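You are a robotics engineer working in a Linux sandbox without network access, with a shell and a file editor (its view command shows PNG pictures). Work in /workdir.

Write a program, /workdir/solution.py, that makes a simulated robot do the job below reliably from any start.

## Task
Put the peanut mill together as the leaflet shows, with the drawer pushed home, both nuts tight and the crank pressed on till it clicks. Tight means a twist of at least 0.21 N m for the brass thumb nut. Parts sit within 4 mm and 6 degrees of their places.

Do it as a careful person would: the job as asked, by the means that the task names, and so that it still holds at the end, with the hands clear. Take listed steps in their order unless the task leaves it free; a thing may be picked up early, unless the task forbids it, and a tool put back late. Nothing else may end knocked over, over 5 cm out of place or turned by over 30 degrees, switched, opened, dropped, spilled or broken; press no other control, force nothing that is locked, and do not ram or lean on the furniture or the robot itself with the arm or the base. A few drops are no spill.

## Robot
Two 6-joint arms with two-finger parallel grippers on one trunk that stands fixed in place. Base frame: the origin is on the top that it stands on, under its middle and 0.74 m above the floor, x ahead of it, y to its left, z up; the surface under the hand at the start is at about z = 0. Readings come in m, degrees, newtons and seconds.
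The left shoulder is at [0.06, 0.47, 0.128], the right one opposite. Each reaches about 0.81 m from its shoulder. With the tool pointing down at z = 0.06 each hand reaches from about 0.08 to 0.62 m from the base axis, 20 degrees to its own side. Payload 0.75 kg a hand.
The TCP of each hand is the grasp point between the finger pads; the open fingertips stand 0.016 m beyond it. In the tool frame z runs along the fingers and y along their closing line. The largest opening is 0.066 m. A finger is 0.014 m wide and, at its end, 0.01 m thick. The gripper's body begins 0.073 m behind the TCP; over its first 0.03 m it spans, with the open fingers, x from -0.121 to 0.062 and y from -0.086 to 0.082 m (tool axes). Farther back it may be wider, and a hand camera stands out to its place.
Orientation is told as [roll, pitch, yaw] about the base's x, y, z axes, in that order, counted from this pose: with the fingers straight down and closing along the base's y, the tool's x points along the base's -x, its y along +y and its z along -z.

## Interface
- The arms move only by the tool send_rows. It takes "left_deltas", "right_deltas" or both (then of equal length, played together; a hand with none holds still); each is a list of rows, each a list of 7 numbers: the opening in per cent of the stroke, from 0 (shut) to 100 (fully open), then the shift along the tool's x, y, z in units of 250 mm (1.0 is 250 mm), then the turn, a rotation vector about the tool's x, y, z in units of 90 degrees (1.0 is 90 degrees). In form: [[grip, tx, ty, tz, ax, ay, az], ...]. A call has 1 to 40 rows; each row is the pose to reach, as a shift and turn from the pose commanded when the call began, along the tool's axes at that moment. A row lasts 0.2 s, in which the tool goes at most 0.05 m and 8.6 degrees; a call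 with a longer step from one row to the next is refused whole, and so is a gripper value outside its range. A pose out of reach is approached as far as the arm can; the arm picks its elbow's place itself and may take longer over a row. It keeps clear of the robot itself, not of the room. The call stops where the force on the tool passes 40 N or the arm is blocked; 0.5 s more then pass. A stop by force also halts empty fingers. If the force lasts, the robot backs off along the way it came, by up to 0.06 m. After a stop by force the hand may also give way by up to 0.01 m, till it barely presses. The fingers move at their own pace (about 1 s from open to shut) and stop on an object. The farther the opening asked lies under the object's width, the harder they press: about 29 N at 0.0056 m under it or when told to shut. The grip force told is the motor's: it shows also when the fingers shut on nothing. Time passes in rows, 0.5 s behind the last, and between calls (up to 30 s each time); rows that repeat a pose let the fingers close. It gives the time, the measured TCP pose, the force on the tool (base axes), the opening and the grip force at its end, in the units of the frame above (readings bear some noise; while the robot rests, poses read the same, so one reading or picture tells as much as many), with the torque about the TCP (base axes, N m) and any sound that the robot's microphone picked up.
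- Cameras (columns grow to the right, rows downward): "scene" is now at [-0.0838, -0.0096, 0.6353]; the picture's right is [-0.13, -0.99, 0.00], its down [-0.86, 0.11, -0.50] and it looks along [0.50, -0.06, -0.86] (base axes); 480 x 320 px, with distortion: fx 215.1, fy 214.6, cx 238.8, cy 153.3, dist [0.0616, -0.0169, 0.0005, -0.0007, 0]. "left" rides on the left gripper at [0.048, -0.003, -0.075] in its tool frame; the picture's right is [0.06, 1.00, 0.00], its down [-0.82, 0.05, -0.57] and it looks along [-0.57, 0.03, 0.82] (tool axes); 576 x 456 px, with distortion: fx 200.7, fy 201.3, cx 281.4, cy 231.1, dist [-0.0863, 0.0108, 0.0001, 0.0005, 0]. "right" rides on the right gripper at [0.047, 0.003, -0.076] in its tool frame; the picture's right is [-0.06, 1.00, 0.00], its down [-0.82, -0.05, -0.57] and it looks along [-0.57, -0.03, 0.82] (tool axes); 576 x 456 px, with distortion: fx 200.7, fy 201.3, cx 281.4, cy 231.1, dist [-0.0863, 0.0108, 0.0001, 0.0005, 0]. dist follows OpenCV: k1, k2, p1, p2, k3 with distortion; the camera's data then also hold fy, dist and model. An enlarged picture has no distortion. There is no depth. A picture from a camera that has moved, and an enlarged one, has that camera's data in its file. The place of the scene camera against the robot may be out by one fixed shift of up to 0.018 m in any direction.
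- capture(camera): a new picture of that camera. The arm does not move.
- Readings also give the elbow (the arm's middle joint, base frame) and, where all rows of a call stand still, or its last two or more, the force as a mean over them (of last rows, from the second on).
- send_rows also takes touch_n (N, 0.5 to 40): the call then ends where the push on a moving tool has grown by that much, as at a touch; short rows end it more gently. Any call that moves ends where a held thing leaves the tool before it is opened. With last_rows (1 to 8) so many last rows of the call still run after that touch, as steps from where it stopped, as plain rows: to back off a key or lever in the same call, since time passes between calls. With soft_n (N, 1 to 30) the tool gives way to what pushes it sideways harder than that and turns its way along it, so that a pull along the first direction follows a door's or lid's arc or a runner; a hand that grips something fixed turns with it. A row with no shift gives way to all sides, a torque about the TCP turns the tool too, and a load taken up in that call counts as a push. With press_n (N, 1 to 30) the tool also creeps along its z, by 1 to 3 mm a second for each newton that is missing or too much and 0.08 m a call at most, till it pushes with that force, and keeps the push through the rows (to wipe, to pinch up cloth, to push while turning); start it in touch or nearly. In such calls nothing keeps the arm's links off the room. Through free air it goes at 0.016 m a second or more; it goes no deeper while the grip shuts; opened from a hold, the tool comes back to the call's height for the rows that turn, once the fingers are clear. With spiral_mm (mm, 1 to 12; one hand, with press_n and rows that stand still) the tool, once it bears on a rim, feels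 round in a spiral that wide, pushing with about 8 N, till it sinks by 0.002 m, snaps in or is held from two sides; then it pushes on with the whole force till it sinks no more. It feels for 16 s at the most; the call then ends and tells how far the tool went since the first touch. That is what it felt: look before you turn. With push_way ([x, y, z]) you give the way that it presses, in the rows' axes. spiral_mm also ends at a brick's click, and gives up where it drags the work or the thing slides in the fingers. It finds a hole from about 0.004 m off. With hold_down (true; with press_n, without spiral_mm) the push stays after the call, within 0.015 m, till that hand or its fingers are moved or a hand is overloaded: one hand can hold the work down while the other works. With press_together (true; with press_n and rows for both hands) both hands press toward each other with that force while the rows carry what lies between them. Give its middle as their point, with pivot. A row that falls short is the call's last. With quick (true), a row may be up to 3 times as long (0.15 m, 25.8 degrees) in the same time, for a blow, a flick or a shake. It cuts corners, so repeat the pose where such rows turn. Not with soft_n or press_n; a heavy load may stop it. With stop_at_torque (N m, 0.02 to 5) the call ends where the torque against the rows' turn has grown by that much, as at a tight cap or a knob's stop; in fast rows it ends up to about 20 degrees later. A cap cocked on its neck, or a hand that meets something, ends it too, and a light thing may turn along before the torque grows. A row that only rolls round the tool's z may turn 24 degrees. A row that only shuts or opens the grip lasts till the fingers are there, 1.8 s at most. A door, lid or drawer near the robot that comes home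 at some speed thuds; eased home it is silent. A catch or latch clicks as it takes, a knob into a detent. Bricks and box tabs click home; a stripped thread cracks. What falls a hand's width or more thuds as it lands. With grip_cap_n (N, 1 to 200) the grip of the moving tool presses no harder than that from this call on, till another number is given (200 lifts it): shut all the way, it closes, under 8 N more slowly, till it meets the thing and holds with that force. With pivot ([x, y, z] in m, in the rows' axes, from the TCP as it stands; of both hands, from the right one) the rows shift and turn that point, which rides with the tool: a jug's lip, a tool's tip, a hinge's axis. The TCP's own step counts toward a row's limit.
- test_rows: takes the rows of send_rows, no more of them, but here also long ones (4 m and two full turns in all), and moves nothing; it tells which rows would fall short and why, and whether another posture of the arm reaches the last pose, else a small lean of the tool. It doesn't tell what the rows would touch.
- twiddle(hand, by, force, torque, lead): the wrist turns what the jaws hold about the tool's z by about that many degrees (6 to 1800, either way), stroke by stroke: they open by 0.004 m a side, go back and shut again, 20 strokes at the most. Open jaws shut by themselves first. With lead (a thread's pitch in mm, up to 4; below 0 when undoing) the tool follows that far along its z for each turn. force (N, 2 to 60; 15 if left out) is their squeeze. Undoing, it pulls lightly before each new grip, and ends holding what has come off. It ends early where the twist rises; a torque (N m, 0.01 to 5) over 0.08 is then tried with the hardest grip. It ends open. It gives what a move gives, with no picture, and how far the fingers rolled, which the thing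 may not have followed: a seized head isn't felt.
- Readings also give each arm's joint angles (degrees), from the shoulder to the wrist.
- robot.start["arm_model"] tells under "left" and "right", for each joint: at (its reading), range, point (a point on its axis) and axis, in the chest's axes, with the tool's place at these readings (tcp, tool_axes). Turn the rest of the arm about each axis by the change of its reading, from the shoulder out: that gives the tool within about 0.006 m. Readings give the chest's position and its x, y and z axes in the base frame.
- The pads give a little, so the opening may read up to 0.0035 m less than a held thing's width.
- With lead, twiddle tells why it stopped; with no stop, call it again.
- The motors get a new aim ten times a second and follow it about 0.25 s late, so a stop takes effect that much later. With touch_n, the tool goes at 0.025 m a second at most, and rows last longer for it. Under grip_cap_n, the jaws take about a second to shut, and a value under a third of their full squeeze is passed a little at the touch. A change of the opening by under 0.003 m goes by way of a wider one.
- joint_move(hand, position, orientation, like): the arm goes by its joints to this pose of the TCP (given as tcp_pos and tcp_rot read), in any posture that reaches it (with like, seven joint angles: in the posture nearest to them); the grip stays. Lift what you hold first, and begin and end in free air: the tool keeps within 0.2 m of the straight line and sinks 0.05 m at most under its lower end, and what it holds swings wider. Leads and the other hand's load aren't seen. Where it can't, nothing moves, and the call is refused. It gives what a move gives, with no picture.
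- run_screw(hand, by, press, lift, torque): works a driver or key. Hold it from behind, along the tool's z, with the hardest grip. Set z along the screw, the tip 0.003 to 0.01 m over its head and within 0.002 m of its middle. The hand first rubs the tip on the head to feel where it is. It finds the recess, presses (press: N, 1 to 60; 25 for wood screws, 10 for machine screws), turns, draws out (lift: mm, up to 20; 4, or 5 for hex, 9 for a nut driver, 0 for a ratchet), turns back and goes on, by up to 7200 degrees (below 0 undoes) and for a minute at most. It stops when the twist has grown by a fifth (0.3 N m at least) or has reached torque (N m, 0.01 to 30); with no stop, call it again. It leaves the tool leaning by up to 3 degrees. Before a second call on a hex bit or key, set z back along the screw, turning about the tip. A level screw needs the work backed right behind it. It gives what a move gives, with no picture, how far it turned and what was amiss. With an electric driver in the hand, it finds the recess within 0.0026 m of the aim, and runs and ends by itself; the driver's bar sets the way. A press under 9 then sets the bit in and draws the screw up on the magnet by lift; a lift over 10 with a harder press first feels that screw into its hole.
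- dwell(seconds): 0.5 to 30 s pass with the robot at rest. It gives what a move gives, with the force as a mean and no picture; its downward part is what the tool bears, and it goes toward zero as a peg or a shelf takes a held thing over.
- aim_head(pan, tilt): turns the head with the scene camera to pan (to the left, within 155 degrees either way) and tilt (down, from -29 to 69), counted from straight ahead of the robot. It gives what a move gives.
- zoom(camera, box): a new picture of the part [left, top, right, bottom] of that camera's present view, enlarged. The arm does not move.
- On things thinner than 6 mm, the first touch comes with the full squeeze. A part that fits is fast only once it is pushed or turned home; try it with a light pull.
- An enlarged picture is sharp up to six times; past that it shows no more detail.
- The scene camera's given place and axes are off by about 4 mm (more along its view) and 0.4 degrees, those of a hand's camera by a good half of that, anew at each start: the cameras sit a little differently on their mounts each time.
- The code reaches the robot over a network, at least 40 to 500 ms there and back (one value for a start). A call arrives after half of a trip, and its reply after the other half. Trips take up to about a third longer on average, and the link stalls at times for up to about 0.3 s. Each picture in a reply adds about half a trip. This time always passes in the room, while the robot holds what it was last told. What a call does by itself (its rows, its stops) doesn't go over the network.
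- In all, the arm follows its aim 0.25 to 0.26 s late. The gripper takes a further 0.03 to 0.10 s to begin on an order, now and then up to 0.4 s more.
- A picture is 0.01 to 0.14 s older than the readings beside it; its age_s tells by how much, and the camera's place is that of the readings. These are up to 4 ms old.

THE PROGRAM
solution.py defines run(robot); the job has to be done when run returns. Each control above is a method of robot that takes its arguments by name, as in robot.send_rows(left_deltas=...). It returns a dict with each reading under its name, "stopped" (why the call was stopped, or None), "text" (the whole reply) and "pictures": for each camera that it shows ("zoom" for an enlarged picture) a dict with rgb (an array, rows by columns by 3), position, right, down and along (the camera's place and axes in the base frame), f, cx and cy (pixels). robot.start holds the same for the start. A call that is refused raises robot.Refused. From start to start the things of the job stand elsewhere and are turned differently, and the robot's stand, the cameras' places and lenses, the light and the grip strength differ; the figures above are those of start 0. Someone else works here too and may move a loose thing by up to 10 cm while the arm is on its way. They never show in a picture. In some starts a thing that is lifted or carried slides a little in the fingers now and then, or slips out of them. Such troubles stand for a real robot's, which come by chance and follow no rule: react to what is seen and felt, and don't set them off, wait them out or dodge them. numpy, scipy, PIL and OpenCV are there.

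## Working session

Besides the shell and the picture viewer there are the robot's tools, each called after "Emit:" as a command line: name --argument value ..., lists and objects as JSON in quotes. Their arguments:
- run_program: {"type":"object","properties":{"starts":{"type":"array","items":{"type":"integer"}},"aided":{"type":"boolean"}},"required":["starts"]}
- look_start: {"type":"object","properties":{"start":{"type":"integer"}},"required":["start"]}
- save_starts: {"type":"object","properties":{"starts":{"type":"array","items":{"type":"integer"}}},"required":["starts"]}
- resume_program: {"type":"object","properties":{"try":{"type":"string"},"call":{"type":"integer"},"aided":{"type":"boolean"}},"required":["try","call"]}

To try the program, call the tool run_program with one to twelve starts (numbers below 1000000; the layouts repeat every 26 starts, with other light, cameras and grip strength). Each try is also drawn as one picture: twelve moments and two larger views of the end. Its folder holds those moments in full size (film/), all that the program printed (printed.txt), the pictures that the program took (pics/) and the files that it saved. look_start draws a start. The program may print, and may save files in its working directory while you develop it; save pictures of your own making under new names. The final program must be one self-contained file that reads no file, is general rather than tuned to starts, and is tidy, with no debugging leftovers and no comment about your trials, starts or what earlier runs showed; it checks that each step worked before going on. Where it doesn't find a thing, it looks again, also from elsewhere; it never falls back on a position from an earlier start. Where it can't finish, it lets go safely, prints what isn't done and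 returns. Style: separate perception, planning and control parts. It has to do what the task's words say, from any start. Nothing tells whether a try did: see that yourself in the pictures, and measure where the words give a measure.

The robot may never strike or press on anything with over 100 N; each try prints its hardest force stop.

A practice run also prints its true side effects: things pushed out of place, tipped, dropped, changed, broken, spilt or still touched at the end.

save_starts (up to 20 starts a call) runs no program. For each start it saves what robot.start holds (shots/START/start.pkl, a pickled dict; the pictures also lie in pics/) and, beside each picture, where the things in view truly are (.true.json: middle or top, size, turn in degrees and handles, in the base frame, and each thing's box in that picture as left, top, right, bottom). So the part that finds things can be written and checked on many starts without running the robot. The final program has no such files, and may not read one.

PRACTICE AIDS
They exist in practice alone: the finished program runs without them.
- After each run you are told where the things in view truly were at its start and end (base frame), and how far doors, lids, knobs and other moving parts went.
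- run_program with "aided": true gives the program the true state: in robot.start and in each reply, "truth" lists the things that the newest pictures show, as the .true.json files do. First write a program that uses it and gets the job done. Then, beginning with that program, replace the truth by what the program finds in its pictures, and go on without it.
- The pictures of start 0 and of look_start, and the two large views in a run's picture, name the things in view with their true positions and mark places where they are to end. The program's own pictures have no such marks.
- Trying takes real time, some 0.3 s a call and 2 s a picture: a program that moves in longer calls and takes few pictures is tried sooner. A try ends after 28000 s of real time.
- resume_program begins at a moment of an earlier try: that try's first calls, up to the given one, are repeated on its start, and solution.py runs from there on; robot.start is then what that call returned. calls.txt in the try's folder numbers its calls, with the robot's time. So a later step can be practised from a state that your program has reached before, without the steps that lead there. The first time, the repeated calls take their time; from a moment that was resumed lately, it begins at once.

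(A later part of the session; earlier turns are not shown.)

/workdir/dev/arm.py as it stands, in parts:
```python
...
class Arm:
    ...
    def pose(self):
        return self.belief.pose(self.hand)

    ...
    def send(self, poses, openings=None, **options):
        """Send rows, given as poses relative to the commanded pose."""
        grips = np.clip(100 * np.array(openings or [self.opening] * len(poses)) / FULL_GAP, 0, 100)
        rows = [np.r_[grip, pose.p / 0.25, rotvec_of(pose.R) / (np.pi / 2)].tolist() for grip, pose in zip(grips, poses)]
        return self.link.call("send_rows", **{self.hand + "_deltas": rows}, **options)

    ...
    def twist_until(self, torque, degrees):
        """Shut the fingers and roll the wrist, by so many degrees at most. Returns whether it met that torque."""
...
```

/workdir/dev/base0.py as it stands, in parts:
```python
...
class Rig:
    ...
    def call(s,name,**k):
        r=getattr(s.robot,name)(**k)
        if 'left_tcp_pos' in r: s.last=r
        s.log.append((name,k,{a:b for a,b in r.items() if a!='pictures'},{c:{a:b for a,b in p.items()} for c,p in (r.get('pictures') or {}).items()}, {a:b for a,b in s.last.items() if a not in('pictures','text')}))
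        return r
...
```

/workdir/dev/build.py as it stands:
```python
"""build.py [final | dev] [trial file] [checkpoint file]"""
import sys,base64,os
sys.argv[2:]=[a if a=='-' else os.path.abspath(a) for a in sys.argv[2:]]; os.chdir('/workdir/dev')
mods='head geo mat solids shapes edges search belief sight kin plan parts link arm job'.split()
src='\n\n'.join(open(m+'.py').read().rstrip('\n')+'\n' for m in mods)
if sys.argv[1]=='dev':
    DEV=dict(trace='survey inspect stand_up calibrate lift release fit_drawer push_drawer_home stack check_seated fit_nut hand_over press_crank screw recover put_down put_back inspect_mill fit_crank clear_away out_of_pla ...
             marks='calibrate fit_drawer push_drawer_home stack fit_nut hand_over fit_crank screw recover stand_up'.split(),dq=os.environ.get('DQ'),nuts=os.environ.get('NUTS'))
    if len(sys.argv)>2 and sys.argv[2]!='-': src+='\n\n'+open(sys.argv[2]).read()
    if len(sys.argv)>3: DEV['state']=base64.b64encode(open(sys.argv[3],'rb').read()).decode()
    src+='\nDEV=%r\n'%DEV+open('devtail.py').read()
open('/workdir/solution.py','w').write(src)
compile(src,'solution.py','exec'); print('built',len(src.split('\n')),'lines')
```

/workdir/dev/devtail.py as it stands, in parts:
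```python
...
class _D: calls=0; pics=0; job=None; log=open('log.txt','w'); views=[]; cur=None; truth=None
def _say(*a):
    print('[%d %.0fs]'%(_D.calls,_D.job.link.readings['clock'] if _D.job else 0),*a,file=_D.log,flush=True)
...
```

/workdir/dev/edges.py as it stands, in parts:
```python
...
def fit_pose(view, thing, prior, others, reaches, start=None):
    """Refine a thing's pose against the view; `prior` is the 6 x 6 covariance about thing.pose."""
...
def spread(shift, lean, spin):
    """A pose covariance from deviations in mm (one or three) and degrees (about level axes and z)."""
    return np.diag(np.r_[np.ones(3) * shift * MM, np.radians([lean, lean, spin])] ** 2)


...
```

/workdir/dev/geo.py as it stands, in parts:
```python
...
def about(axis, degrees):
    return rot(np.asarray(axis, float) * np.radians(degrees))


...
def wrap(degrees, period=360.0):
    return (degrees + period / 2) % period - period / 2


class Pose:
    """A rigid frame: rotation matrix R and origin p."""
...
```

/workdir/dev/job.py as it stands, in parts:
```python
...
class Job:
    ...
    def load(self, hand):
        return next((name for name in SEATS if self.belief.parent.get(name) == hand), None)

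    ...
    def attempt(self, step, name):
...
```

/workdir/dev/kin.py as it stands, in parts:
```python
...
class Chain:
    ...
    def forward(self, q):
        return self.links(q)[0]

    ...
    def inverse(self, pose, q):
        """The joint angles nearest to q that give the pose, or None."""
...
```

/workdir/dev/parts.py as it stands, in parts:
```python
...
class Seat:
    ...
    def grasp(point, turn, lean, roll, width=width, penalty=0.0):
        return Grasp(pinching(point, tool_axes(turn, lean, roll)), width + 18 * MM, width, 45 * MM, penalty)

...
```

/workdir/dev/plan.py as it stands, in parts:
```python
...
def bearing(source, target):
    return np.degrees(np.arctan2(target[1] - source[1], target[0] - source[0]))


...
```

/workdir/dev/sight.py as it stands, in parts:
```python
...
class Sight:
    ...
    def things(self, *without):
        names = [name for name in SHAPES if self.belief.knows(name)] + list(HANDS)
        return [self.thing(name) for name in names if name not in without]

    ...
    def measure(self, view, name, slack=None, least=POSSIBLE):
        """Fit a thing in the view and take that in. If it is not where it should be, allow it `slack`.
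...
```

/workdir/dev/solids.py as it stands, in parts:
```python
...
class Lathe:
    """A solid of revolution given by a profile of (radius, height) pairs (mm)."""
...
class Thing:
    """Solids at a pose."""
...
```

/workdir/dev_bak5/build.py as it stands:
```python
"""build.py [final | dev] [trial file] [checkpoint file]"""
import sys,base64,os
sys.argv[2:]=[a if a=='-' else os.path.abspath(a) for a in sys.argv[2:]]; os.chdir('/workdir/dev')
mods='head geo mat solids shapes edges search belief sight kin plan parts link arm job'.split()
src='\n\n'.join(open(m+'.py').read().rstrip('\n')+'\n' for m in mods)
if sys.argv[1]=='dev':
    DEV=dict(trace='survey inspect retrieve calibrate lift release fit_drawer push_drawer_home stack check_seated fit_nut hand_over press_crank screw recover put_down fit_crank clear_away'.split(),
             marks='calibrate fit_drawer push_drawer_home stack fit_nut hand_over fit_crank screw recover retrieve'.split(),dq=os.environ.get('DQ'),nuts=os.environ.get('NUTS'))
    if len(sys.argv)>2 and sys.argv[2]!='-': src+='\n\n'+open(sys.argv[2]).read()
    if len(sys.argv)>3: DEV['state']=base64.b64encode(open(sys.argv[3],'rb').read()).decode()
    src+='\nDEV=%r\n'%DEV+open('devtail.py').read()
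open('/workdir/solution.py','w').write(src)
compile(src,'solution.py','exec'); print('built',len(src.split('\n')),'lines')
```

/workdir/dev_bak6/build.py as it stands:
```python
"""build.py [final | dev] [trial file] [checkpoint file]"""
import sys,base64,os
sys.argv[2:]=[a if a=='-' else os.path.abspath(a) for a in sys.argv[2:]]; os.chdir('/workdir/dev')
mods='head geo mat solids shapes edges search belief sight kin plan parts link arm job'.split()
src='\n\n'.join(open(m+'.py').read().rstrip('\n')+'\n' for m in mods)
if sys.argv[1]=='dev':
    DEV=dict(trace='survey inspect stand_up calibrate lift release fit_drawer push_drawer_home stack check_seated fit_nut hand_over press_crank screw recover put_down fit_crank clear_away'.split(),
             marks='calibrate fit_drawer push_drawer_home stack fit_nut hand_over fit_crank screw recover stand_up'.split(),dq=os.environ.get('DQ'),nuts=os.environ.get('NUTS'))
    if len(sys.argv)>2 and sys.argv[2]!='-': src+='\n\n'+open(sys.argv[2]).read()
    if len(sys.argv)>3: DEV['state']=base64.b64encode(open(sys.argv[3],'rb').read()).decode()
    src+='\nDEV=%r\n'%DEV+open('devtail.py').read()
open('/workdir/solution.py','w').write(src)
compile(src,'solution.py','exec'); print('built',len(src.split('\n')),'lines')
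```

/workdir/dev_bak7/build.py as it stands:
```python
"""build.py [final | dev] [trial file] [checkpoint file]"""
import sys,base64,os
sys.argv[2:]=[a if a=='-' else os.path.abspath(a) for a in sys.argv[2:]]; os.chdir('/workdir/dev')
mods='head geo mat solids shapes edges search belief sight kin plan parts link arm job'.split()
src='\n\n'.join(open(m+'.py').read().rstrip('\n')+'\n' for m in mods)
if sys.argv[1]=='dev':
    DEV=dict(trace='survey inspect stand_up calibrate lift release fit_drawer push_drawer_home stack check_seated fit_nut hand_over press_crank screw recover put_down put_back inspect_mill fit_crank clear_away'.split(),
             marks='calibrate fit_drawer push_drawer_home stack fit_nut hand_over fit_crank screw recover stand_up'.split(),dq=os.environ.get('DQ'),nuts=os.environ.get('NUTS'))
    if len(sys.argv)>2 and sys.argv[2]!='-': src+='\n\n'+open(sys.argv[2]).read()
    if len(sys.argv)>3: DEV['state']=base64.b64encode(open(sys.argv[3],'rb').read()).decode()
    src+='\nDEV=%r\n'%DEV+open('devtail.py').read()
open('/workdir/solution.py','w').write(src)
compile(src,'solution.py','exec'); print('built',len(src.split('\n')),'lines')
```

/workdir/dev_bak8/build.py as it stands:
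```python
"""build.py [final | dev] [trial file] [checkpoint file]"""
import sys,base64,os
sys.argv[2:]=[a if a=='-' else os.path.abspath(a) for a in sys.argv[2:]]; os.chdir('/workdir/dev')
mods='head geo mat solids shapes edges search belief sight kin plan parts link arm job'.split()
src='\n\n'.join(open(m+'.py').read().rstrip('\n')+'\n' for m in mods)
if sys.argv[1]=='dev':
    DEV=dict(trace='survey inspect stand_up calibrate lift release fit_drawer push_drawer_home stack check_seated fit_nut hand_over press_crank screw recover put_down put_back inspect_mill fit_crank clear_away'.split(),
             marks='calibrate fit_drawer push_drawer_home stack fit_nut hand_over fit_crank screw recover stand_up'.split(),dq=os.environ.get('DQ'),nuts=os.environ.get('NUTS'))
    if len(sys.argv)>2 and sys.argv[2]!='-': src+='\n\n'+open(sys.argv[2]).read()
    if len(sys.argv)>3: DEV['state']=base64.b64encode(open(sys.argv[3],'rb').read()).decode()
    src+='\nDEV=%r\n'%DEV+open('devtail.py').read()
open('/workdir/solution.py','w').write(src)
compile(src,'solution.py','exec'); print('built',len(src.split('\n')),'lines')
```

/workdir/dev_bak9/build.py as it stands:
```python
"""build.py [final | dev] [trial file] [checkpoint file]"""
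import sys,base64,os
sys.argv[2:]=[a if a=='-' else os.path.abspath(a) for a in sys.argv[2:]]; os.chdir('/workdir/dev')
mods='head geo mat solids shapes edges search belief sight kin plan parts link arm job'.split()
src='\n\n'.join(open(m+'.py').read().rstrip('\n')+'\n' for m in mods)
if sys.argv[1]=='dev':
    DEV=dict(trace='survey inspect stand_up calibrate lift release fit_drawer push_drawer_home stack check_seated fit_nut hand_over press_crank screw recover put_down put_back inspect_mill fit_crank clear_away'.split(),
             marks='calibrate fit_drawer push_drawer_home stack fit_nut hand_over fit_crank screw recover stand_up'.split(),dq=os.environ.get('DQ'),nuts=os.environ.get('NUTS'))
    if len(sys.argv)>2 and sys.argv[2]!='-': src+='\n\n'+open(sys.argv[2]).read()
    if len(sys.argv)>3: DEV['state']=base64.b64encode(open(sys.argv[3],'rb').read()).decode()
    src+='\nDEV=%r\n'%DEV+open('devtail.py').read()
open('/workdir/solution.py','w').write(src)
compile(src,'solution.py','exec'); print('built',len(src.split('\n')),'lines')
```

```bash
cd /workdir; cat runs/051_start81/log.txt; cat dev/trial_topple.py | head -30; cat > dev/trial_tight.py <<'E'
def trial(robot):
    job=Job(robot); job.attempt(job.stack,'hopper'); job.done.append('hopper')
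    screw=job.screw
    def experiment(hand,name,side):
        screw(hand,name,side)
        arm=job.arms[hand]; loose=job.grasp.width+7*MM
        centre=bearing(arm.pose.R[:,0],(0,0))
        def pos(): return -wrap(bearing(arm.pose.R[:,0],(0,0))-centre)
        def show(tag):
            r=job.link.readings; job.link.call('capture',camera=hand)
            n=[t['yaw'] for t in _D.truth if 'thumb' in t['name'] and np.linalg.norm(t['centre']-arm.pose.p)<.04]
            _say('EXP',tag,'cmd %.1f'%(-wrap(bearing(arm.chain.forward(arm.aim).R[:,0],(0,0))-bearing(arm.chain.forward(arm.angles).R[:,0],(0,0)))),'tool %.1f'%pos(),'tz',r[hand+'_wrist_torque'][2],'nut',n); return r[hand+'_wrist_torque'][2]
        def turn(deg,opening):
            arm.opening=opening; a=np.linspace(0,deg,int(abs(deg)/7)+2)
            arm.send([Pose(R=about(EZ,x)) for x in (0,*a,deg,deg)])
            arm.aim=arm.chain.inverse(arm.chain.forward(arm.aim)*Pose(R=about(EZ,deg)),arm.angles)
        def goto(p): turn(0,loose); turn(p-pos(),loose)
        show('done')
        goto(20)
        for i in range(6): turn(2.5,0.0); show('more')
        goto(30); show('open')
        for i in range(15): turn(-4,0.0); show('undo')
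        goto(-32); show('open')
        for i in range(16):
            turn(4,0.0)
            if show('ramp')>0.5: break
        for back in (18,26,34,50):
            goto(30); turn(-back,0.0); show('loosened %d'%back)
            for k in range(3):
                goto(-32); ok=arm.twist_until(TIGHT,STROKE); show('twist %s'%ok)
        goto(0)
    job.screw=experiment
    job.attempt(job.fit_nut,'near nut')
E
NUTS= python3 dev/build.py dev dev/trial_tight.py
```

```text
start t 816.7 tool 114.4 tz -0.06 gap 0.0348 nut [] None []
twist t 821.1 tool 51.5 tz 0.07 gap 0.0 nut [] None []
open t 823.4 tool 51.3 tz -0.02 gap 0.0351 nut [] None []
def trial(robot):
    job=Job(robot); job.survey('drawer'); r=np.random.default_rng(int(abs(job.belief.pose('body').p[0])*1e6))
    def tr(name):
        job.link.call('capture',camera='scene'); return [((np.array(t['centre'])*1000).round().tolist(),t['tilt']) for t in _D.truth if (name.split()[-1] in t['name'].split()[-1])]
    for name in NAMES:
        hand='left' if name in ('drawer','near nut','far nut') else 'right'
        try:
            job.use(hand); home=job.belief.pose(name); job.pick(hand,name); arm=job.arms[hand]
            for k in range(30):
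                a=r.uniform(0,360); turn=about(about(EZ,a)@EX,r.uniform(45,60) if 'nut' in name else 28); P=job.belief.pose(name)
                place=Pose(home.p+vec(*r.uniform(-.02,.02,2),.06 if 'nut' in name else .03),turn@P.R); goal=place*job.holding(hand,name)
                if job.planner.cost(hand,[goal],.05,job.planner.obstacles(hand,name))<1: break
            job.travel(hand,goal); job.belief.forget(name); arm.set_opening(FULL_GAP); arm.glide(arm.pose.shifted(.06*EZ)); job.rest(hand)
            _say('DROP',name,tr(name))
            job.locate(name,True); _say('DROP believed',(job.sight.thing(name).middle*1000).round(),round(job.belief.pose(name).lean))
            for h in HANDS: job.rest(h)
            _say('DROP after',tr(name))
            if np.linalg.norm(job.belief.pose(name).p-home.p)>.1:
                job.use(hand); job.pick(hand,name); job.put_down(hand,name,Pose(home.p),bearing(job.arms[hand].chain.shoulder,home.p)); job.rest(hand)
        except Trouble as e:
            _say('DROP trouble',name,e,tr(name)); job.clear_away()
NAMES=('spindle','near nut','far nut')
built 2408 lines
```

Emit:
run_program --starts '[81,90]' --aided true

```text
start 81: the program crashed; ended at 110 s after 32 calls; force stops 0; side effects: none; picture: runs/052_start81/film.png
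truly, at the start (base frame, m): peanut mill body middle [0.226, 0.03, 0.063], turned -95.0 degrees; mill drawer middle [0.129, 0.293, 0.027], turned -90.0 degrees; grinding ring middle [0.052, -0.17, 0.015], turned -90.0 degrees; grinding spindle middle [0.15, -0.32, 0.063], turned -90.0 degrees; mill hopper middle [0.25, -0.23, 0.032], turned -90.0 degrees; hopper cover middle [0.15, -0.2, 0.017], turned -90.0 degrees; brass thumb nut middle [0.012, 0.324, 0.013], turned -90.0 degrees; brass thumb nut middle [0.012, 0.26, 0.013], turned -90.0 degrees; mill crank middle [0.06, -0.287, 0.031], turned -90.0 degrees; finished pastry roll middle [0.464, 0.44, 0.014], turned -87.0 degrees; small brown tray middle [0.495, 0.44, 0.011], turned -90.0 degrees; mill parts tray middle [0.15, -0.24, 0.017], turned -90.0 degrees; large pastry sheet middle [0.444, -0.42, 0.016]; finished pastry roll middle [0.522, 0.44, 0.014], turned -94.0 degrees; blue pastry board middle [0.48, -0.42, 0.008], turned -90.0 degrees; drawer tray middle [0.097, 0.293, 0.007], turned -90.0 degrees
truly, at the end (base frame, m): peanut mill body middle [0.226, 0.03, 0.063], turned -95.0 degrees; mill drawer middle [0.129, 0.293, 0.027], turned -90.0 degrees; grinding ring middle [0.052, -0.17, 0.015], turned -90.0 degrees; grinding spindle middle [0.15, -0.32, 0.063], turned -90.0 degrees; mill hopper middle [0.237, 0.03, 0.124], turned -95.0 degrees; hopper cover middle [0.15, -0.2, 0.017], turned -90.0 degrees; brass thumb nut middle [0.012, 0.324, 0.013], turned -90.0 degrees; brass thumb nut middle [0.012, 0.26, 0.013], turned -90.0 degrees; mill crank middle [0.06, -0.287, 0.031], turned -90.0 degrees; finished pastry roll middle [0.464, 0.44, 0.014], turned -87.0 degrees; mill parts tray middle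 [0.15, -0.24, 0.017], turned -90.0 degrees; small brown tray middle [0.495, 0.44, 0.011], turned -90.0 degrees; peanut mill leaflet middle [0.506, 0.03, 0.133], turned -85.0 degrees; finished pastry roll middle [0.522, 0.44, 0.014], turned -94.0 degrees; drawer tray middle [0.097, 0.293, 0.007], turned -90.0 degrees
elief.joint_error(h)).round(1) for h in HANDS])
                                                      ~~~~~~~~~^^^^^^^^^^^^^^^^^^^^^
AttributeError: Can't get local object 'trial.<locals>.experiment'

Traceback (most recent call last):
  File "solution.py", line 2406, in run
    if _D.job: checkpoint('end')
               ~~~~~~~~~~^^^^^^^
  File "solution.py", line 2369, in checkpoint
    open('ck%d.bin'%_D.calls,'wb').write(_zl.compress(_pk.dumps((st,_state(_D.job))))); _say('=== checkpoint',_D.calls,label,'offsets',*[np.degrees(_D.job.belief.joint_error(h)).round(1) for h in HANDS])
                                                      ~~~~~~~~~^^^^^^^^^^^^^^^^^^^^^
AttributeError: Can't get local object 'trial.<locals>.experiment'

start 90: the program crashed; ended at 119 s after 32 calls; force stops 0; side effects: none; picture: runs/052_start90/film.png
truly, at the start (base frame, m): peanut mill body middle [0.219, 0.062, 0.063], turned -100.0 degrees; mill drawer middle [0.177, 0.317, 0.027], turned -80.0 degrees; grinding ring middle [0.044, -0.16, 0.015], turned -86.0 degrees; grinding spindle middle [0.151, -0.303, 0.063], turned -86.0 degrees; mill hopper middle [0.245, -0.207, 0.032], turned -86.0 degrees; hopper cover middle [0.143, -0.184, 0.017], turned -86.0 degrees; brass thumb nut middle [0.056, 0.328, 0.013], turned -80.0 degrees; brass thumb nut middle [0.068, 0.265, 0.013], turned -80.0 degrees; mill crank middle [0.059, -0.277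, 0.031], turned -86.0 degrees; peanut mill leaflet middle [0.508, -0.039, 0.133], turned -95.0 degrees; large pastry sheet middle [0.444, -0.42, 0.016]; mill parts tray middle [0.146, -0.224, 0.017], turned -86.0 degrees; blue pastry board middle [0.48, -0.42, 0.008], turned -90.0 degrees; drawer tray middle [0.146, 0.311, 0.007], turned -80.0 degrees
truly, at the end (base frame, m): peanut mill body middle [0.219, 0.062, 0.063], turned -100.0 degrees; mill drawer middle [0.177, 0.317, 0.027], turned -80.0 degrees; grinding ring middle [0.044, -0.16, 0.015], turned -86.0 degrees; grinding spindle middle [0.151, -0.303, 0.063], turned -86.0 degrees; mill hopper middle [0.23, 0.06, 0.124], turned -100.0 degrees; hopper cover middle [0.143, -0.184, 0.017], turned -86.0 degrees; brass thumb nut middle [0.056, 0.328, 0.013], turned -80.0 degrees; brass thumb nut middle [0.068, 0.265, 0.013], turned -80.0 degrees; mill crank middle [0.059, -0.277, 0.031], turned -86.0 degrees; finished pastry roll middle [0.465, 0.44, 0.014], turned -87.0 degrees; drawer tray middle [0.146, 0.311, 0.007], turned -80.0 degrees; small brown tray middle [0.495, 0.44, 0.011], turned -90.0 degrees; mill parts tray middle [0.146, -0.224, 0.017], turned -86.0 degrees; finished pastry roll middle [0.523, 0.44, 0.014], turned -94.0 degrees; peanut mill leaflet middle [0.508, -0.039, 0.133], turned -95.0 degrees
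elief.joint_error(h)).round(1) for h in HANDS])
                                                      ~~~~~~~~~^^^^^^^^^^^^^^^^^^^^^
AttributeError: Can't get local object 'trial.<locals>.experiment'

Traceback (most recent call last):
  File "solution.py", line 2406, in run
    if _D.job: checkpoint('end')
               ~~~~~~~~~~^^^^^^^
  File "solution.py", line 2369, in checkpoint
    open('ck%d.bin'%_D.calls,'wb').write(_zl.compress(_pk.dumps((st,_state(_D.job))))); _say('=== checkpoint',_D.calls,label,'offsets',*[np.degrees(_D.job.belief.joint_error(h)).round(1) for h in HANDS])
                                                      ~~~~~~~~~^^^^^^^^^^^^^^^^^^^^^
AttributeError: Can't get local object 'trial.<locals>.experiment'
```

```bash
cd /workdir; python3 - <<'E'
s=open('dev/trial_tight.py').read()
s=s.replace("job.screw=experiment","Job.screw=lambda self,*a: experiment(*a)")
open('dev/trial_tight.py','w').write(s)
E
python3 dev/build.py dev dev/trial_tight.py
```

```text
built 2408 lines
```

Emit:
run_program --starts '[81,90]' --aided true

```text
start 81: the program ran to its end; ended at 534 s after 222 calls; force stops 0; side effects: none; picture: runs/053_start81/film.png
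truly, at the start (base frame, m): peanut mill body middle [0.226, 0.03, 0.063], turned -95.0 degrees; mill drawer middle [0.129, 0.293, 0.027], turned -90.0 degrees; grinding ring middle [0.052, -0.17, 0.015], turned -90.0 degrees; grinding spindle middle [0.15, -0.32, 0.063], turned -90.0 degrees; mill hopper middle [0.25, -0.23, 0.032], turned -90.0 degrees; hopper cover middle [0.15, -0.2, 0.017], turned -90.0 degrees; brass thumb nut middle [0.012, 0.324, 0.013], turned -90.0 degrees; brass thumb nut middle [0.012, 0.26, 0.013], turned -90.0 degrees; mill crank middle [0.06, -0.287, 0.031], turned -90.0 degrees; finished pastry roll middle [0.464, 0.44, 0.014], turned -87.0 degrees; small brown tray middle [0.495, 0.44, 0.011], turned -90.0 degrees; mill parts tray middle [0.15, -0.24, 0.017], turned -90.0 degrees; large pastry sheet middle [0.444, -0.42, 0.016]; finished pastry roll middle [0.522, 0.44, 0.014], turned -94.0 degrees; blue pastry board middle [0.48, -0.42, 0.008], turned -90.0 degrees; drawer tray middle [0.097, 0.293, 0.007], turned -90.0 degrees
truly, at the end (base frame, m): peanut mill body middle [0.226, 0.03, 0.063], turned -95.0 degrees; mill drawer middle [0.129, 0.293, 0.027], turned -90.0 degrees; grinding ring middle [0.052, -0.17, 0.015], turned -90.0 degrees; grinding spindle middle [0.15, -0.32, 0.063], turned -90.0 degrees; mill hopper middle [0.237, 0.03, 0.124], turned -95.0 degrees; hopper cover middle [0.15, -0.2, 0.017], turned -90.0 degrees; brass thumb nut middle [0.012, 0.324, 0.013], turned -90.0 degrees; brass thumb nut middle [0.243, 0.111, 0.11], turned -175.0 degrees; mill crank middle [0.06, -0.287, 0.031], turned -90.0 degrees; large pastry sheet middle [0.444, -0.42, 0.016]; peanut mill leaflet middle [0.506, 0.03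, 0.133], turned -85.0 degrees; drawer tray middle [0.097, 0.293, 0.007], turned -90.0 degrees; blue pastry board middle [0.48, -0.42, 0.008], turned -90.0 degrees; mill parts tray middle [0.15, -0.24, 0.017], turned -90.0 degrees; finished pastry roll middle [0.464, 0.44, 0.014], turned -87.0 degrees; small brown tray middle [0.495, 0.44, 0.011], turned -90.0 degrees

start 90: the program ran to its end; ended at 600 s after 224 calls; force stops 0; side effects: none; picture: runs/053_start90/film.png
truly, at the start (base frame, m): peanut mill body middle [0.219, 0.062, 0.063], turned -100.0 degrees; mill drawer middle [0.177, 0.317, 0.027], turned -80.0 degrees; grinding ring middle [0.044, -0.16, 0.015], turned -86.0 degrees; grinding spindle middle [0.151, -0.303, 0.063], turned -86.0 degrees; mill hopper middle [0.245, -0.207, 0.032], turned -86.0 degrees; hopper cover middle [0.143, -0.184, 0.017], turned -86.0 degrees; brass thumb nut middle [0.056, 0.328, 0.013], turned -80.0 degrees; brass thumb nut middle [0.068, 0.265, 0.013], turned -80.0 degrees; mill crank middle [0.059, -0.277, 0.031], turned -86.0 degrees; peanut mill leaflet middle [0.508, -0.039, 0.133], turned -95.0 degrees; large pastry sheet middle [0.444, -0.42, 0.016]; mill parts tray middle [0.146, -0.224, 0.017], turned -86.0 degrees; blue pastry board middle [0.48, -0.42, 0.008], turned -90.0 degrees; drawer tray middle [0.146, 0.311, 0.007], turned -80.0 degrees
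truly, at the end (base frame, m): peanut mill body middle [0.219, 0.062, 0.063], turned -100.0 degrees; mill drawer middle [0.177, 0.317, 0.027], turned -80.0 degrees; grinding ring middle [0.044, -0.16, 0.015], turned -86.0 degrees; grinding spindle middle [0.151, -0.303, 0.063], turned -86.0 degrees; mill hopper middle [0.229, 0.06, 0.124], turned -99.0 degrees; hopper cover middle [0.143, -0.184, 0.017], turned -86.0 degrees; brass thumb nut middle [0.056, 0.328, 0.013], turned -80.0 degrees; brass thumb nut middle [0.243, 0.141, 0.11], turned -166.0 degrees; mill crank middle [0.059, -0.276, 0.031], turned -86.0 degrees; drawer tray middle [0.146, 0.311, 0.007], turned -80.0 degrees; large pastry sheet middle [0.444, -0.42, 0.016]; blue pastry board middle [0.48, -0.42, 0.008], turned -90.0 degrees; mill parts tray middle [0.146, -0.224, 0.017], turned -86.0 degrees; peanut mill leaflet middle [0.508, -0.039, 0.133], turned -95.0 degrees; finished pastry roll middle [0.465, 0.44, 0.014], turned -87.0 degrees; small brown tray middle [0.495, 0.44, 0.011], turned -90.0 degrees
```

```bash
cd /workdir; for s in 81 90; do grep -a 'EXP\|twist\|heard\|!!!\|Error' runs/053_start$s/log.txt | grep -av 'send_rows {.stop' | sed 's/  */ /g; s/EXP //' | cut -c1-120; done
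```

```text
[65 290s] twist l False turned [-0.4 -0.2 -0.2] [ -0.1 -0.1 -63.3] torque [-0.13, -0.23, 0.1] gap 26.4 32.7
[67 297s] twist l True turned [-0.7 0.1 -0.2] [ 0. -0. -59.7] torque [-0.13, 0.02, -0.29] gap 26.4 33.1
[69 301s] twist l True turned [1.7 0.8 0.1] [ 0. 0. -4.4] torque [0.03, -0.01, -0.4] gap 26.4 32.8
[71 303s] done cmd 1.4 tool -0.0 tz 0.07 nut [-173.0]
[75 310s] more cmd 1.3 tool 22.6 tz 0.19 nut [-173.0]
[77 312s] more cmd 1.6 tool 24.8 tz 0.18 nut [-173.0]
[79 314s] more cmd 0.8 tool 28.1 tz 0.16 nut [-173.0]
[81 317s] more cmd 1.3 tool 30.1 tz 0.13 nut [-173.0]
[83 319s] more cmd 1.4 tool 32.5 tz 0.19 nut [-173.0]
[85 321s] more cmd 1.4 tool 35.0 tz 0.27 nut [-174.0]
[88 326s] open cmd 0.3 tool 30.5 tz -0.06 nut [-174.0]
[90 328s] undo cmd 0.0 tool 26.8 tz -0.27 nut [-170.0]
[92 330s] undo cmd 0.2 tool 22.6 tz -0.19 nut [-166.0]
[94 333s] undo cmd 0.2 tool 18.6 tz -0.1 nut [-162.0]
[96 335s] undo cmd 0.2 tool 14.6 tz -0.11 nut [-158.0]
[98 337s] undo cmd 0.1 tool 10.7 tz -0.08 nut [-154.0]
[100 340s] undo cmd 0.1 tool 6.7 tz -0.06 nut [-150.0]
[102 342s] undo cmd 0.2 tool 2.7 tz -0.07 nut [-145.0]
[104 344s] undo cmd 0.3 tool -1.4 tz -0.05 nut [-141.0]
[106 347s] undo cmd 0.3 tool -5.4 tz -0.06 nut [-137.0]
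[108 349s] undo cmd 0.2 tool -9.3 tz -0.09 nut [-133.0]
[110 351s] undo cmd 0.3 tool -13.4 tz -0.07 nut [-129.0]
[112 354s] undo cmd -0.1 tool -17.0 tz -0.08 nut [-125.0]
[114 356s] undo cmd 0.3 tool -21.4 tz -0.08 nut [-121.0]
[116 358s] undo cmd -0.0 tool -25.1 tz -0.08 nut [-117.0]
[118 361s] undo cmd 0.5 tool -29.6 tz -0.08 nut [-112.0]
[121 365s] open cmd 0.3 tool -31.6 tz -0.06 nut [-112.0]
[123 368s] ramp cmd 1.1 tool -28.4 tz 0.07 nut [-115.0]
[125 370s] ramp cmd 1.2 tool -24.5 tz 0.08 nut [-119.0]
[127 372s] ramp cmd 1.1 tool -20.4 tz 0.06 nut [-123.0]
[129 374s] ramp cmd 1.1 tool -16.4 tz 0.08 nut [-127.0]
[131 377s] ramp cmd 1.0 tool -12.3 tz 0.07 nut [-131.0]
[133 379s] ramp cmd 1.3 tool -8.6 tz 0.04 nut [-134.0]
[135 381s] ramp cmd 1.1 tool -4.4 tz 0.07 nut [-138.0]
[137 384s] ramp cmd 0.9 tool -0.2 tz 0.03 nut [-142.0]
[139 386s] ramp cmd 1.0 tool 3.7 tz 0.14 nut [-146.0]
[141 388s] ramp cmd 1.2 tool 7.5 tz 0.16 nut [-150.0]
[143 391s] ramp cmd 1.0 tool 11.7 tz 0.13 nut [-154.0]
[145 393s] ramp cmd 1.1 tool 15.6 tz 0.15 nut [-157.0]
[147 395s] ramp cmd 1.0 tool 19.7 tz 0.12 nut [-161.0]
[149 398s] ramp cmd 1.3 tool 23.4 tz 0.19 nut [-164.0]
[151 400s] ramp cmd 1.5 tool 27.2 tz 0.22 nut [-167.0]
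[153 402s] ramp cmd 1.6 tool 31.1 tz 0.28 nut [-170.0]
[157 409s] loosened 18 cmd 0.3 tool 12.7 tz -0.12 nut [-152.0]
[160 418s] twist l True turned [-0.7 -0.4 -0.1] [ -0.1 -0.2 -33. ] torque [-0.05, 0.0, -0.33] gap 26.3 32.5
[161 418s] twist True cmd -0.0 tool 1.5 tz -0.33 nut [-171.0]
[164 425s] twist l True turned [0.9 0.1 0.1] [-0.1 -0.2 -5.6] torque [-0.09, -0.01, -0.38] gap 26.2 33.3
[165 425s] twist True cmd -0.0 tool -26.3 tz -0.38 nut [-174.0]
[168 432s] twist l True turned [ 0. 0.1 -0. ] [-0. -0.1 -7.6] torque [-0.08, -0.05, -0.25] gap 26.7 32.8
[169 432s] twist True cmd -0.0 tool -24.1 tz -0.25 nut [-174.0]
[173 440s] loosened 26 cmd 0.0 tool 4.5 tz -0.12 nut [-149.0]
[176 449s] twist l True turned [-0.3 0.4 -0.2] [ 0.1 -0.3 -31.8] torque [-0.1, -0.02, -0.3] gap 26.4 32.9
[177 449s] twist True cmd -0.0 tool -0.1 tz -0.3 nut [-169.0]
[180 457s] twist l True turned [-0.2 0.5 -0. ] [-0. 0.2 -4.9] torque [-0.12, -0.04, -0.35] gap 26.1 32.7
[181 457s] twist True cmd -0.0 tool -27.2 tz -0.35 nut [-173.0]
[184 463s] twist l True turned [-0.6 -1. -0.1] [-0.3 0. -7.1] torque [-0.08, -0.04, -0.35] gap 26.5 33.3
[185 463s] twist True cmd -0.0 tool -25.0 tz -0.35 nut [-174.0]
[189 472s] loosened 34 cmd 0.4 tool -3.9 tz -0.09 nut [-141.0]
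[192 480s] twist l True turned [ 0.5 -0.1 -0.1] [ -0.4 -0.6 -31.6] torque [-0.1, -0.07, -0.28] gap 26.3 32.9
[193 480s] twist True cmd -0.0 tool -0.2 tz -0.28 nut [-169.0]
[196 487s] twist l True turned [-0.3 0.4 0.1] [-0. 0.2 -5. ] torque [-0.03, 0.01, -0.4] gap 26.3 33.1
[197 487s] twist True cmd -0.0 tool -27.1 tz -0.4 nut [-173.0]
[200 494s] twist l True turned [-0.6 -0.7 0.2] [-0.2 -0. -7.8] torque [-0.09, -0.06, -0.3] gap 26.4 32.6
[201 494s] twist True cmd -0.0 tool -24.3 tz -0.3 nut [-174.0]
[205 503s] loosened 50 cmd 0.8 tool -19.8 tz -0.08 nut [-125.0]
[208 511s] twist l True turned [-0.3 0. -0.1] [ -0.4 -0.7 -44.8] torque [-0.06, -0.14, -0.28] gap 26.6 32.8
[209 511s] twist True cmd -0.0 tool 12.9 tz -0.28 nut [-167.0]
[212 518s] twist l True turned [ 0. 0.1 -0. ] [-0.1 0.1 -5.5] torque [-0.05, -0.02, -0.4] gap 26.5 32.9
[213 518s] twist True cmd -0.0 tool -26.5 tz -0.4 nut [-174.0]
[216 525s] twist l True turned [ 0.1 -0.5 0. ] [-0.2 -0.2 -8.2] torque [-0.06, -0.01, -0.29] gap 26.7 32.8
[217 525s] twist True cmd -0.0 tool -23.6 tz -0.29 nut [-175.0]
[65 306s] twist l False turned [-0. -0.1 -0.3] [ 0. -0.1 -63.3] torque [0.09, 0.08, 0.07] gap 26.3 22.8
[67 312s] twist l False turned [-0.1 0.1 -0.2] [ 0.1 -0.1 -63.4] torque [0.05, -0.1, 0.16] gap 26.4 22.6
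[69 317s] twist l True turned [-0.5 0.3 0. ] [ 0. 0.1 -20.3] torque [0.03, 0.02, -0.26] gap 26.4 23.4
[71 322s] twist l True turned [-0.3 -1.6 -0.2] [ -0.3 0.3 -23.6] torque [-0.01, -0.04, -0.27] gap 26.6 23.2
[73 324s] done cmd 0.9 tool -0.0 tz 0.05 nut [-165.0]
[77 332s] more cmd 1.7 tool 21.7 tz 0.31 nut [-165.0]
[79 335s] more cmd 2.1 tool 23.8 tz 0.35 nut [-165.0]
[81 338s] more cmd 1.8 tool 26.6 tz 0.37 nut [-166.0]
[83 340s] more cmd 1.3 tool 29.6 tz 0.31 nut [-166.0]
[85 343s] more cmd 1.7 tool 31.7 tz 0.29 nut [-167.0]
[87 346s] more cmd 1.8 tool 34.1 tz 0.28 nut [-167.0]
[90 351s] open cmd 0.4 tool 30.5 tz -0.09 nut [-167.0]
[92 354s] undo cmd 0.4 tool 26.5 tz -0.09 nut [-167.0]
[94 357s] undo cmd -0.1 tool 23.0 tz -0.27 nut [-166.0]
[96 359s] undo cmd -0.2 tool 19.1 tz -0.36 nut [-165.0]
[98 362s] undo cmd -0.1 tool 15.0 tz -0.23 nut [-161.0]
[100 365s] undo cmd 0.1 tool 10.8 tz -0.17 nut [-157.0]
[102 368s] undo cmd 0.3 tool 6.6 tz -0.15 nut [-153.0]
[104 371s] undo cmd 0.2 tool 2.7 tz -0.16 nut [-149.0]
[106 374s] undo cmd 0.3 tool -1.4 tz -0.12 nut [-145.0]
[108 377s] undo cmd 0.4 tool -5.5 tz -0.12 nut [-141.0]
[110 379s] undo cmd 0.6 tool -9.7 tz -0.07 nut [-136.0]
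[112 382s] undo cmd -0.2 tool -12.9 tz -0.11 nut [-133.0]
[114 385s] undo cmd 0.3 tool -17.4 tz -0.12 nut [-128.0]
[116 388s] undo cmd 0.2 tool -21.3 tz -0.11 nut [-124.0]
[118 391s] undo cmd 0.8 tool -25.9 tz -0.07 nut [-120.0]
[120 393s] undo cmd 0.2 tool -29.3 tz -0.11 nut [-116.0]
[123 399s] open cmd 0.3 tool -31.7 tz -0.08 nut [-116.0]
[125 402s] ramp cmd 1.1 tool -28.5 tz 0.09 nut [-118.0]
[127 405s] ramp cmd 1.1 tool -24.5 tz 0.08 nut [-122.0]
[129 407s] ramp cmd 0.8 tool -20.2 tz 0.1 nut [-126.0]
[131 410s] ramp cmd 1.0 tool -16.4 tz 0.09 nut [-130.0]
[133 413s] ramp cmd 0.8 tool -12.2 tz 0.07 nut [-134.0]
[135 416s] ramp cmd 1.4 tool -8.8 tz 0.14 nut [-137.0]
[137 419s] ramp cmd 0.8 tool -4.2 tz 0.09 nut [-142.0]
[139 422s] ramp cmd 1.0 tool -0.4 tz 0.11 nut [-146.0]
[141 424s] ramp cmd 1.5 tool 3.1 tz 0.15 nut [-149.0]
[143 427s] ramp cmd 0.9 tool 7.7 tz 0.13 nut [-153.0]
[145 430s] ramp cmd 1.1 tool 11.5 tz 0.18 nut [-157.0]
[147 433s] ramp cmd 1.5 tool 15.1 tz 0.24 nut [-159.0]
[149 436s] ramp cmd 1.5 tool 19.1 tz 0.35 nut [-162.0]
[151 439s] ramp cmd 1.8 tool 22.8 tz 0.35 nut [-164.0]
[153 441s] ramp cmd 1.8 tool 26.8 tz 0.28 nut [-166.0]
[155 444s] ramp cmd 1.6 tool 31.0 tz 0.29 nut [-166.0]
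[159 452s] loosened 18 cmd -0.0 tool 12.8 tz -0.16 nut [-158.0]
[162 462s] twist l True turned [-0.5 -0.4 -0.1] [ -0.1 0.4 -23.7] torque [-0.08, -0.02, -0.24] gap 26.6 22.7
[163 462s] twist True cmd -0.0 tool -8.4 tz -0.24 nut [-164.0]
[166 470s] twist l True turned [-0.3 -0.7 -0.1] [ -0.2 0.1 -24.8] torque [-0.02, 0.02, -0.26] gap 26.5 22.5
[167 470s] twist True cmd -0.0 tool -7.2 tz -0.26 nut [-165.0]
[170 479s] twist l True turned [-0.8 -0.4 0. ] [ -0.1 0.2 -25.6] torque [-0.07, -0.06, -0.25] gap 26.5 22.9
[171 479s] twist True cmd -0.0 tool -6.2 tz -0.25 nut [-165.0]
[175 488s] loosened 26 cmd 0.2 tool 4.3 tz -0.15 nut [-149.0]
[178 497s] twist l True turned [-0.1 -0.3 0.1] [ -0.2 0.2 -23. ] torque [0.02, 0.01, -0.25] gap 26.6 22.7
[179 497s] twist True cmd -0.0 tool -9.1 tz -0.25 nut [-164.0]
[182 506s] twist l True turned [-1. -0.7 -0.1] [ -0.2 0. -24.6] torque [0.02, 0.02, -0.23] gap 26.6 22.7
[183 506s] twist True cmd -0.0 tool -7.2 tz -0.23 nut [-164.0]
[186 515s] twist l True turned [ 0.2 -0.9 -0. ] [ -0.5 -0.3 -24.5] torque [-0.09, -0.04, -0.26] gap 26.5 22.8
[187 515s] twist True cmd -0.0 tool -7.4 tz -0.26 nut [-166.0]
[191 524s] loosened 34 cmd 0.3 tool -3.9 tz -0.14 nut [-141.0]
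[194 534s] twist l True turned [ 0.5 1. -0.2] [ -0.1 -0.1 -23.4] torque [-0.05, -0.03, -0.2] gap 26.5 22.8
[195 534s] twist True cmd -0.0 tool -8.4 tz -0.2 nut [-163.0]
[198 542s] twist l True turned [-0.6 -0.7 0. ] [ -0.3 0.1 -24.5] torque [-0.08, -0.07, -0.28] gap 26.8 23.0
[199 542s] twist True cmd -0.0 tool -7.7 tz -0.28 nut [-165.0]
[202 551s] twist l True turned [-0.8 -1. 0. ] [ -0.4 -0. -25.3] torque [-0.07, -0.05, -0.21] gap 26.6 23.0
[203 551s] twist True cmd -0.0 tool -7.0 tz -0.21 nut [-166.0]
[207 561s] loosened 50 cmd 0.6 tool -20.2 tz -0.09 nut [-124.0]
[210 571s] twist l True turned [-1.7 -1.1 -0.2] [ -0.8 -0.2 -51.9] torque [-0.02, -0.03, -0.27] gap 26.6 22.7
[211 571s] twist True cmd -0.0 tool 20.1 tz -0.27 nut [-163.0]
[214 581s] twist l True turned [1.7 1.2 0. ] [ -0.1 -0.3 -23.8] torque [-0.03, -0.06, -0.3] gap 26.5 22.9
[215 581s] twist True cmd -0.0 tool -8.1 tz -0.3 nut [-166.0]
[218 590s] twist l True turned [-0.4 -1.1 -0.1] [ -0.6 -0.1 -27.6] torque [0.04, -0.06, -0.1] gap 26.5 22.4
[219 590s] twist True cmd -0.0 tool -4.6 tz -0.1 nut [-166.0]
```

```bash
cd /workdir; cat dev/off.py; for r in runs/049* runs/050*; do grep -a -A3 "check_seated \['right', 'crank'\]" $r/log.txt | grep -a 'see right crank' | head -1 | sed 's/  */ /g' | cut -c1-150 | sed "s|^|$r |"; done
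```

```text
"""offline replay: from off import *; job,view=load(run,call)"""
import pickle,zlib,glob,json,os,sys,time,types
MODS='head geo mat solids shapes edges search belief sight kin plan parts link arm job'.split()
for _m in MODS: exec(compile(open(f'/workdir/dev/{_m}.py').read(),_m,'exec'))
np.set_printoptions(suppress=True,precision=2,linewidth=190)
def loadpic(path):
    p=json.load(open(path[:-4]+'.json')); p['rgb']=cv2.imread(path)[:,:,::-1].copy()
    for k in ('position','right','down','along'): p[k]=np.array(p[k])
    return p
def restore(job,s):
    b=job.belief; b.x,b.P,b.slots,b.parent,b.angles=s['x'].copy(),s['P'].copy(),s['slots'],s['parent'],s['angles']; b.nominal={k:Pose(*v) for k,v in s['nominal'].items()}
    job.link.readings={**job.link.readings,**{h+'_finger_gap':g for h,g in s['gaps'].items()}}; vars(job).update(s['extra'])
def rundir(run): return glob.glob('/workdir/runs/%03d_*'%run)[0] if isinstance(run,int) else '/workdir/runs/'+run
def jobof(run,ck=None):
    d=rundir(run); st,s=pickle.loads(zlib.decompress(open(d+'/ck%d.bin'%ck if ck else glob.glob(d+'/ck*.bin')[0],'rb').read()))
    job=Job(types.SimpleNamespace(start=st)); restore(job,s); return job
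def views(run): return pickle.load(open(rundir(run)+'/views.pkl','rb'))
def load(run,call):
    job=jobof(run); V=views(run); k=[v[0] for v in V].index(call); restore(job,pickle.loads(V[k][2]))
    files=sorted(f for f in glob.glob(rundir(run)+'/pics/*zoom.png'))
    view=View(loadpic(files[k-len(V)]),V[k][1]); view.pose=job.belief.pose(view.camera); return job,view
def draw(view,things,others=(),scale=1.5,img=None,col=(0,255,0)):
    if img is None: img=cv2.resize(view.rgb[:,:,::-1].copy(),None,fx=scale,fy=scale,interpolation=cv2.INTER_CUBIC)
    for t in things:
        o=Outline(view,t,[x for x in list(things)+list(others) if x is not t])
        if len(o):
            for p in (o.in_picture(t.pose)[0]+.5)*scale-.5: cv2.circle(img,(int(p[0]*16),int(p[1]*16)),14,col,-1,cv2.LINE_AA,4)
    return img
def tile(ims,cols,out='/tmp/m.png'):
    h=max(i.shape[0] for i in ims); w=max(i.shape[1] for i in ims); M=np.zeros(((len(ims)+cols-1)//cols*h,cols*w,3),np.uint8)
    for k,i in enumerate(ims):
        r,c=divmod(k,cols); M[r*h:r*h+i.shape[0],c*w:c*w+i.shape[1]]=i
    cv2.imwrite(out,M)
def s6(s): return '%s %s'%((s[:3]*1000).round(1),np.degrees(s[3:]).round(1))
def p6(P): return s6(np.r_[P.p,rotvec_of(P.R)])
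runs/049_start78 [275 901s] see right crank OK 0.58/178 0.69/177 moved [-0.8 -2.8 2.4] [0.1 1. 0.8] in mill [ -0.7 -2.8 180.2] [0.1 1. 0.8] f307 3.1s
runs/049_start83 [324 1046s] see right crank OK 0.60/171 0.69/168 moved [ 1.6 -1.7 2. ] [-0. -0.3 0.1] in mill [ 1.3 -1.9 179.9] [-0.1 -0.3 0.1] f306 2.5s
runs/050_start79 [289 947s] see right crank OK 0.62/159 0.71/156 moved [ 1.7 -2.5 2. ] [ 0.2 -0.3 -0.5] in mill [ 1.1 -2.7 180. ] [ 0.2 -0.3 -0.5] f298 4.4s
runs/050_start80 [285 992s] see right crank OK 0.68/149 0.79/144 moved [-0.7 -2.1 2.4] [ 0.5 1.5 -0.4] in mill [ -0.4 -2.1 180.4] [ 0.3 1.6 -0.4] f288 2.8s
runs/050_start81 [274 984s] see right crank OK 0.58/175 0.73/174 moved [-0.7 -1. 2.6] [-0.4 1.7 0.3] in mill [ -0.6 -1. 180.5] [-0.6 1.7 0.3] f302 5.2s
runs/050_start82 [372 1317s] see right crank OK 0.59/169 0.72/170 moved [-1.4 -1.7 3.4] [0.9 1.2 0. ] in mill [ -1.3 -1.7 181.3] [0.9 1.2 0. ] f295 3.4s
runs/050_start84 [274 893s] see right crank OK 0.62/162 0.77/161 moved [-0.4 -0.7 1.7] [ 0.4 1.6 -0.5] in mill [ -0.3 -0.7 179.6] [ 0.2 1.6 -0.5] f297 3.6s
runs/050_start85 [284 1014s] see right crank OK 0.64/144 0.78/144 moved [-1.2 -1.7 1.1] [1.4 1.1 0.1] in mill [ -0.9 -1.8 179.1] [1.2 1.4 0.1] f309 3.7s
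runs/050_start86 [291 964s] see right crank OK 0.70/176 moved [-0.5 -0. 0.9] [1.1 0.2 0.3] in mill [ -0.4 -0.1 178.7] [1.1 0.3 0.3] f317 1.6s
runs/050_start87 [281 910s] see right crank OK 0.60/165 0.74/161 moved [-1.5 -2.1 2.6] [ 0.4 1.3 -0.2] in mill [ -1. -2.3 180.6] [ 0.1 1.3 -0.2] f290 3.5s
runs/050_start88 [281 943s] see right crank OK 0.59/169 0.71/162 moved [-1.3 -2.4 2.5] [ 0.7 1.4 -0.1] in mill [ -0.6 -2.6 180.4] [ 0.3 1.5 -0.1] f301 4.4s
runs/050_start89 [275 944s] see right crank OK 0.57/170 0.75/170 moved [-0.2 -1.6 2.3] [-0.2 1.1 -0. ] in mill [ -0.3 -1.6 180.2] [-0.2 1.1 -0. ] f312 10.7s
runs/050_start90 [281 1117s] see right crank OK 0.61/174 0.72/175 moved [-1. -2.4 2.4] [ 0.6 1.4 -0.2] in mill [ -0.6 -2.5 180.3] [ 0.3 1.5 -0.2] f300 3.2s
```

```bash
cd /workdir; export OMP_NUM_THREADS=1 OPENBLAS_NUM_THREADS=1; cat > /tmp/ck.py <<'E'
import sys; sys.path.insert(0,"/workdir/dev"); from off import *
from scipy.optimize import least_squares
R=[('049_start78',275),('049_start83',324),('050_start79',289),('050_start80',285),('050_start81',274),('050_start84',274),('050_start87',281),('050_start89',275),('050_start90',281)]
D=[]
for run,call in R:
    job,view=load(run,call); job.sight.measure(view,'body'); view.pose=job.belief.pose(view.camera)
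    D.append((job,view,job.belief.pose('crank'),job.sight.things('crank'),job.belief.pose('body')))
def model(p):
    hr,hh,aw,at,ky,kr,kz,kt=p
    return [Lathe([(0,0),(hr,0),(hr,hh-1),(hr-1,hh),(0,hh)],IRON,rims=(1,2),sides=(1,)),
            box((-aw,aw),(-77.5,0),(13.8,at),IRON),
            Lathe([(5.7,19.5),(7.3,28.8),(kr,kz),(kr-.3,kt-5),(kr-3,kt-1),(0,kt)],WALNUT,(0,-ky,0),rims=(2,3,4),sides=(0,1,2))]
def ev(p,prior):
    out=[]
    for job,view,pose,others,mill in D:
        f=fit_pose(view,Thing(model(p),pose),prior,others,(10,6,4,2,2))
        out.append([f.support,*((mill.inv()*f.pose).p*1000-(0,0,178))])
    return np.mean(out,0)
p0=np.array([12.9,20.3,7.4,19.5,70.2,13,42,54])
tight,wide=spread((1,1,.3),1,2),spread(4,5,5)
print(ev(p0,tight),ev(p0,wide))
p=p0.copy(); best=ev(p,tight)[0]
for step in (1,.5,.25):
    for i in (5,7,6,4,3,2,0,1):
        for s in (1,-1):
            while True:
                q=p.copy(); q[i]+=s*step*(.5 if i in(0,2,5) else 1); v=ev(q,tight)[0]
                if v>best+.002: p,best=q,v
                else: break
    print(p,ev(p,tight),ev(p,wide),flush=True)
E
timeout 400 python3 /tmp/ck.py
```

```text
[ 0.57  0.17 -0.09  0.01] [ 0.7  -0.02 -1.37  1.64]
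[12.9 20.3  7.9 19.5 72.2 13.5 40.  54. ] [0.74 0.09 0.13 0.  ] [ 0.76  0.04  0.29 -0.04]
[12.9 20.8  7.9 19.5 72.2 13.5 40.  54. ] [ 0.75  0.08  0.06 -0.02] [ 0.76  0.04  0.13 -0.37]
[12.9 20.8  7.9 19.5 72.2 13.5 40.  54. ] [ 0.75  0.08  0.06 -0.02] [ 0.76  0.04  0.13 -0.37]
```

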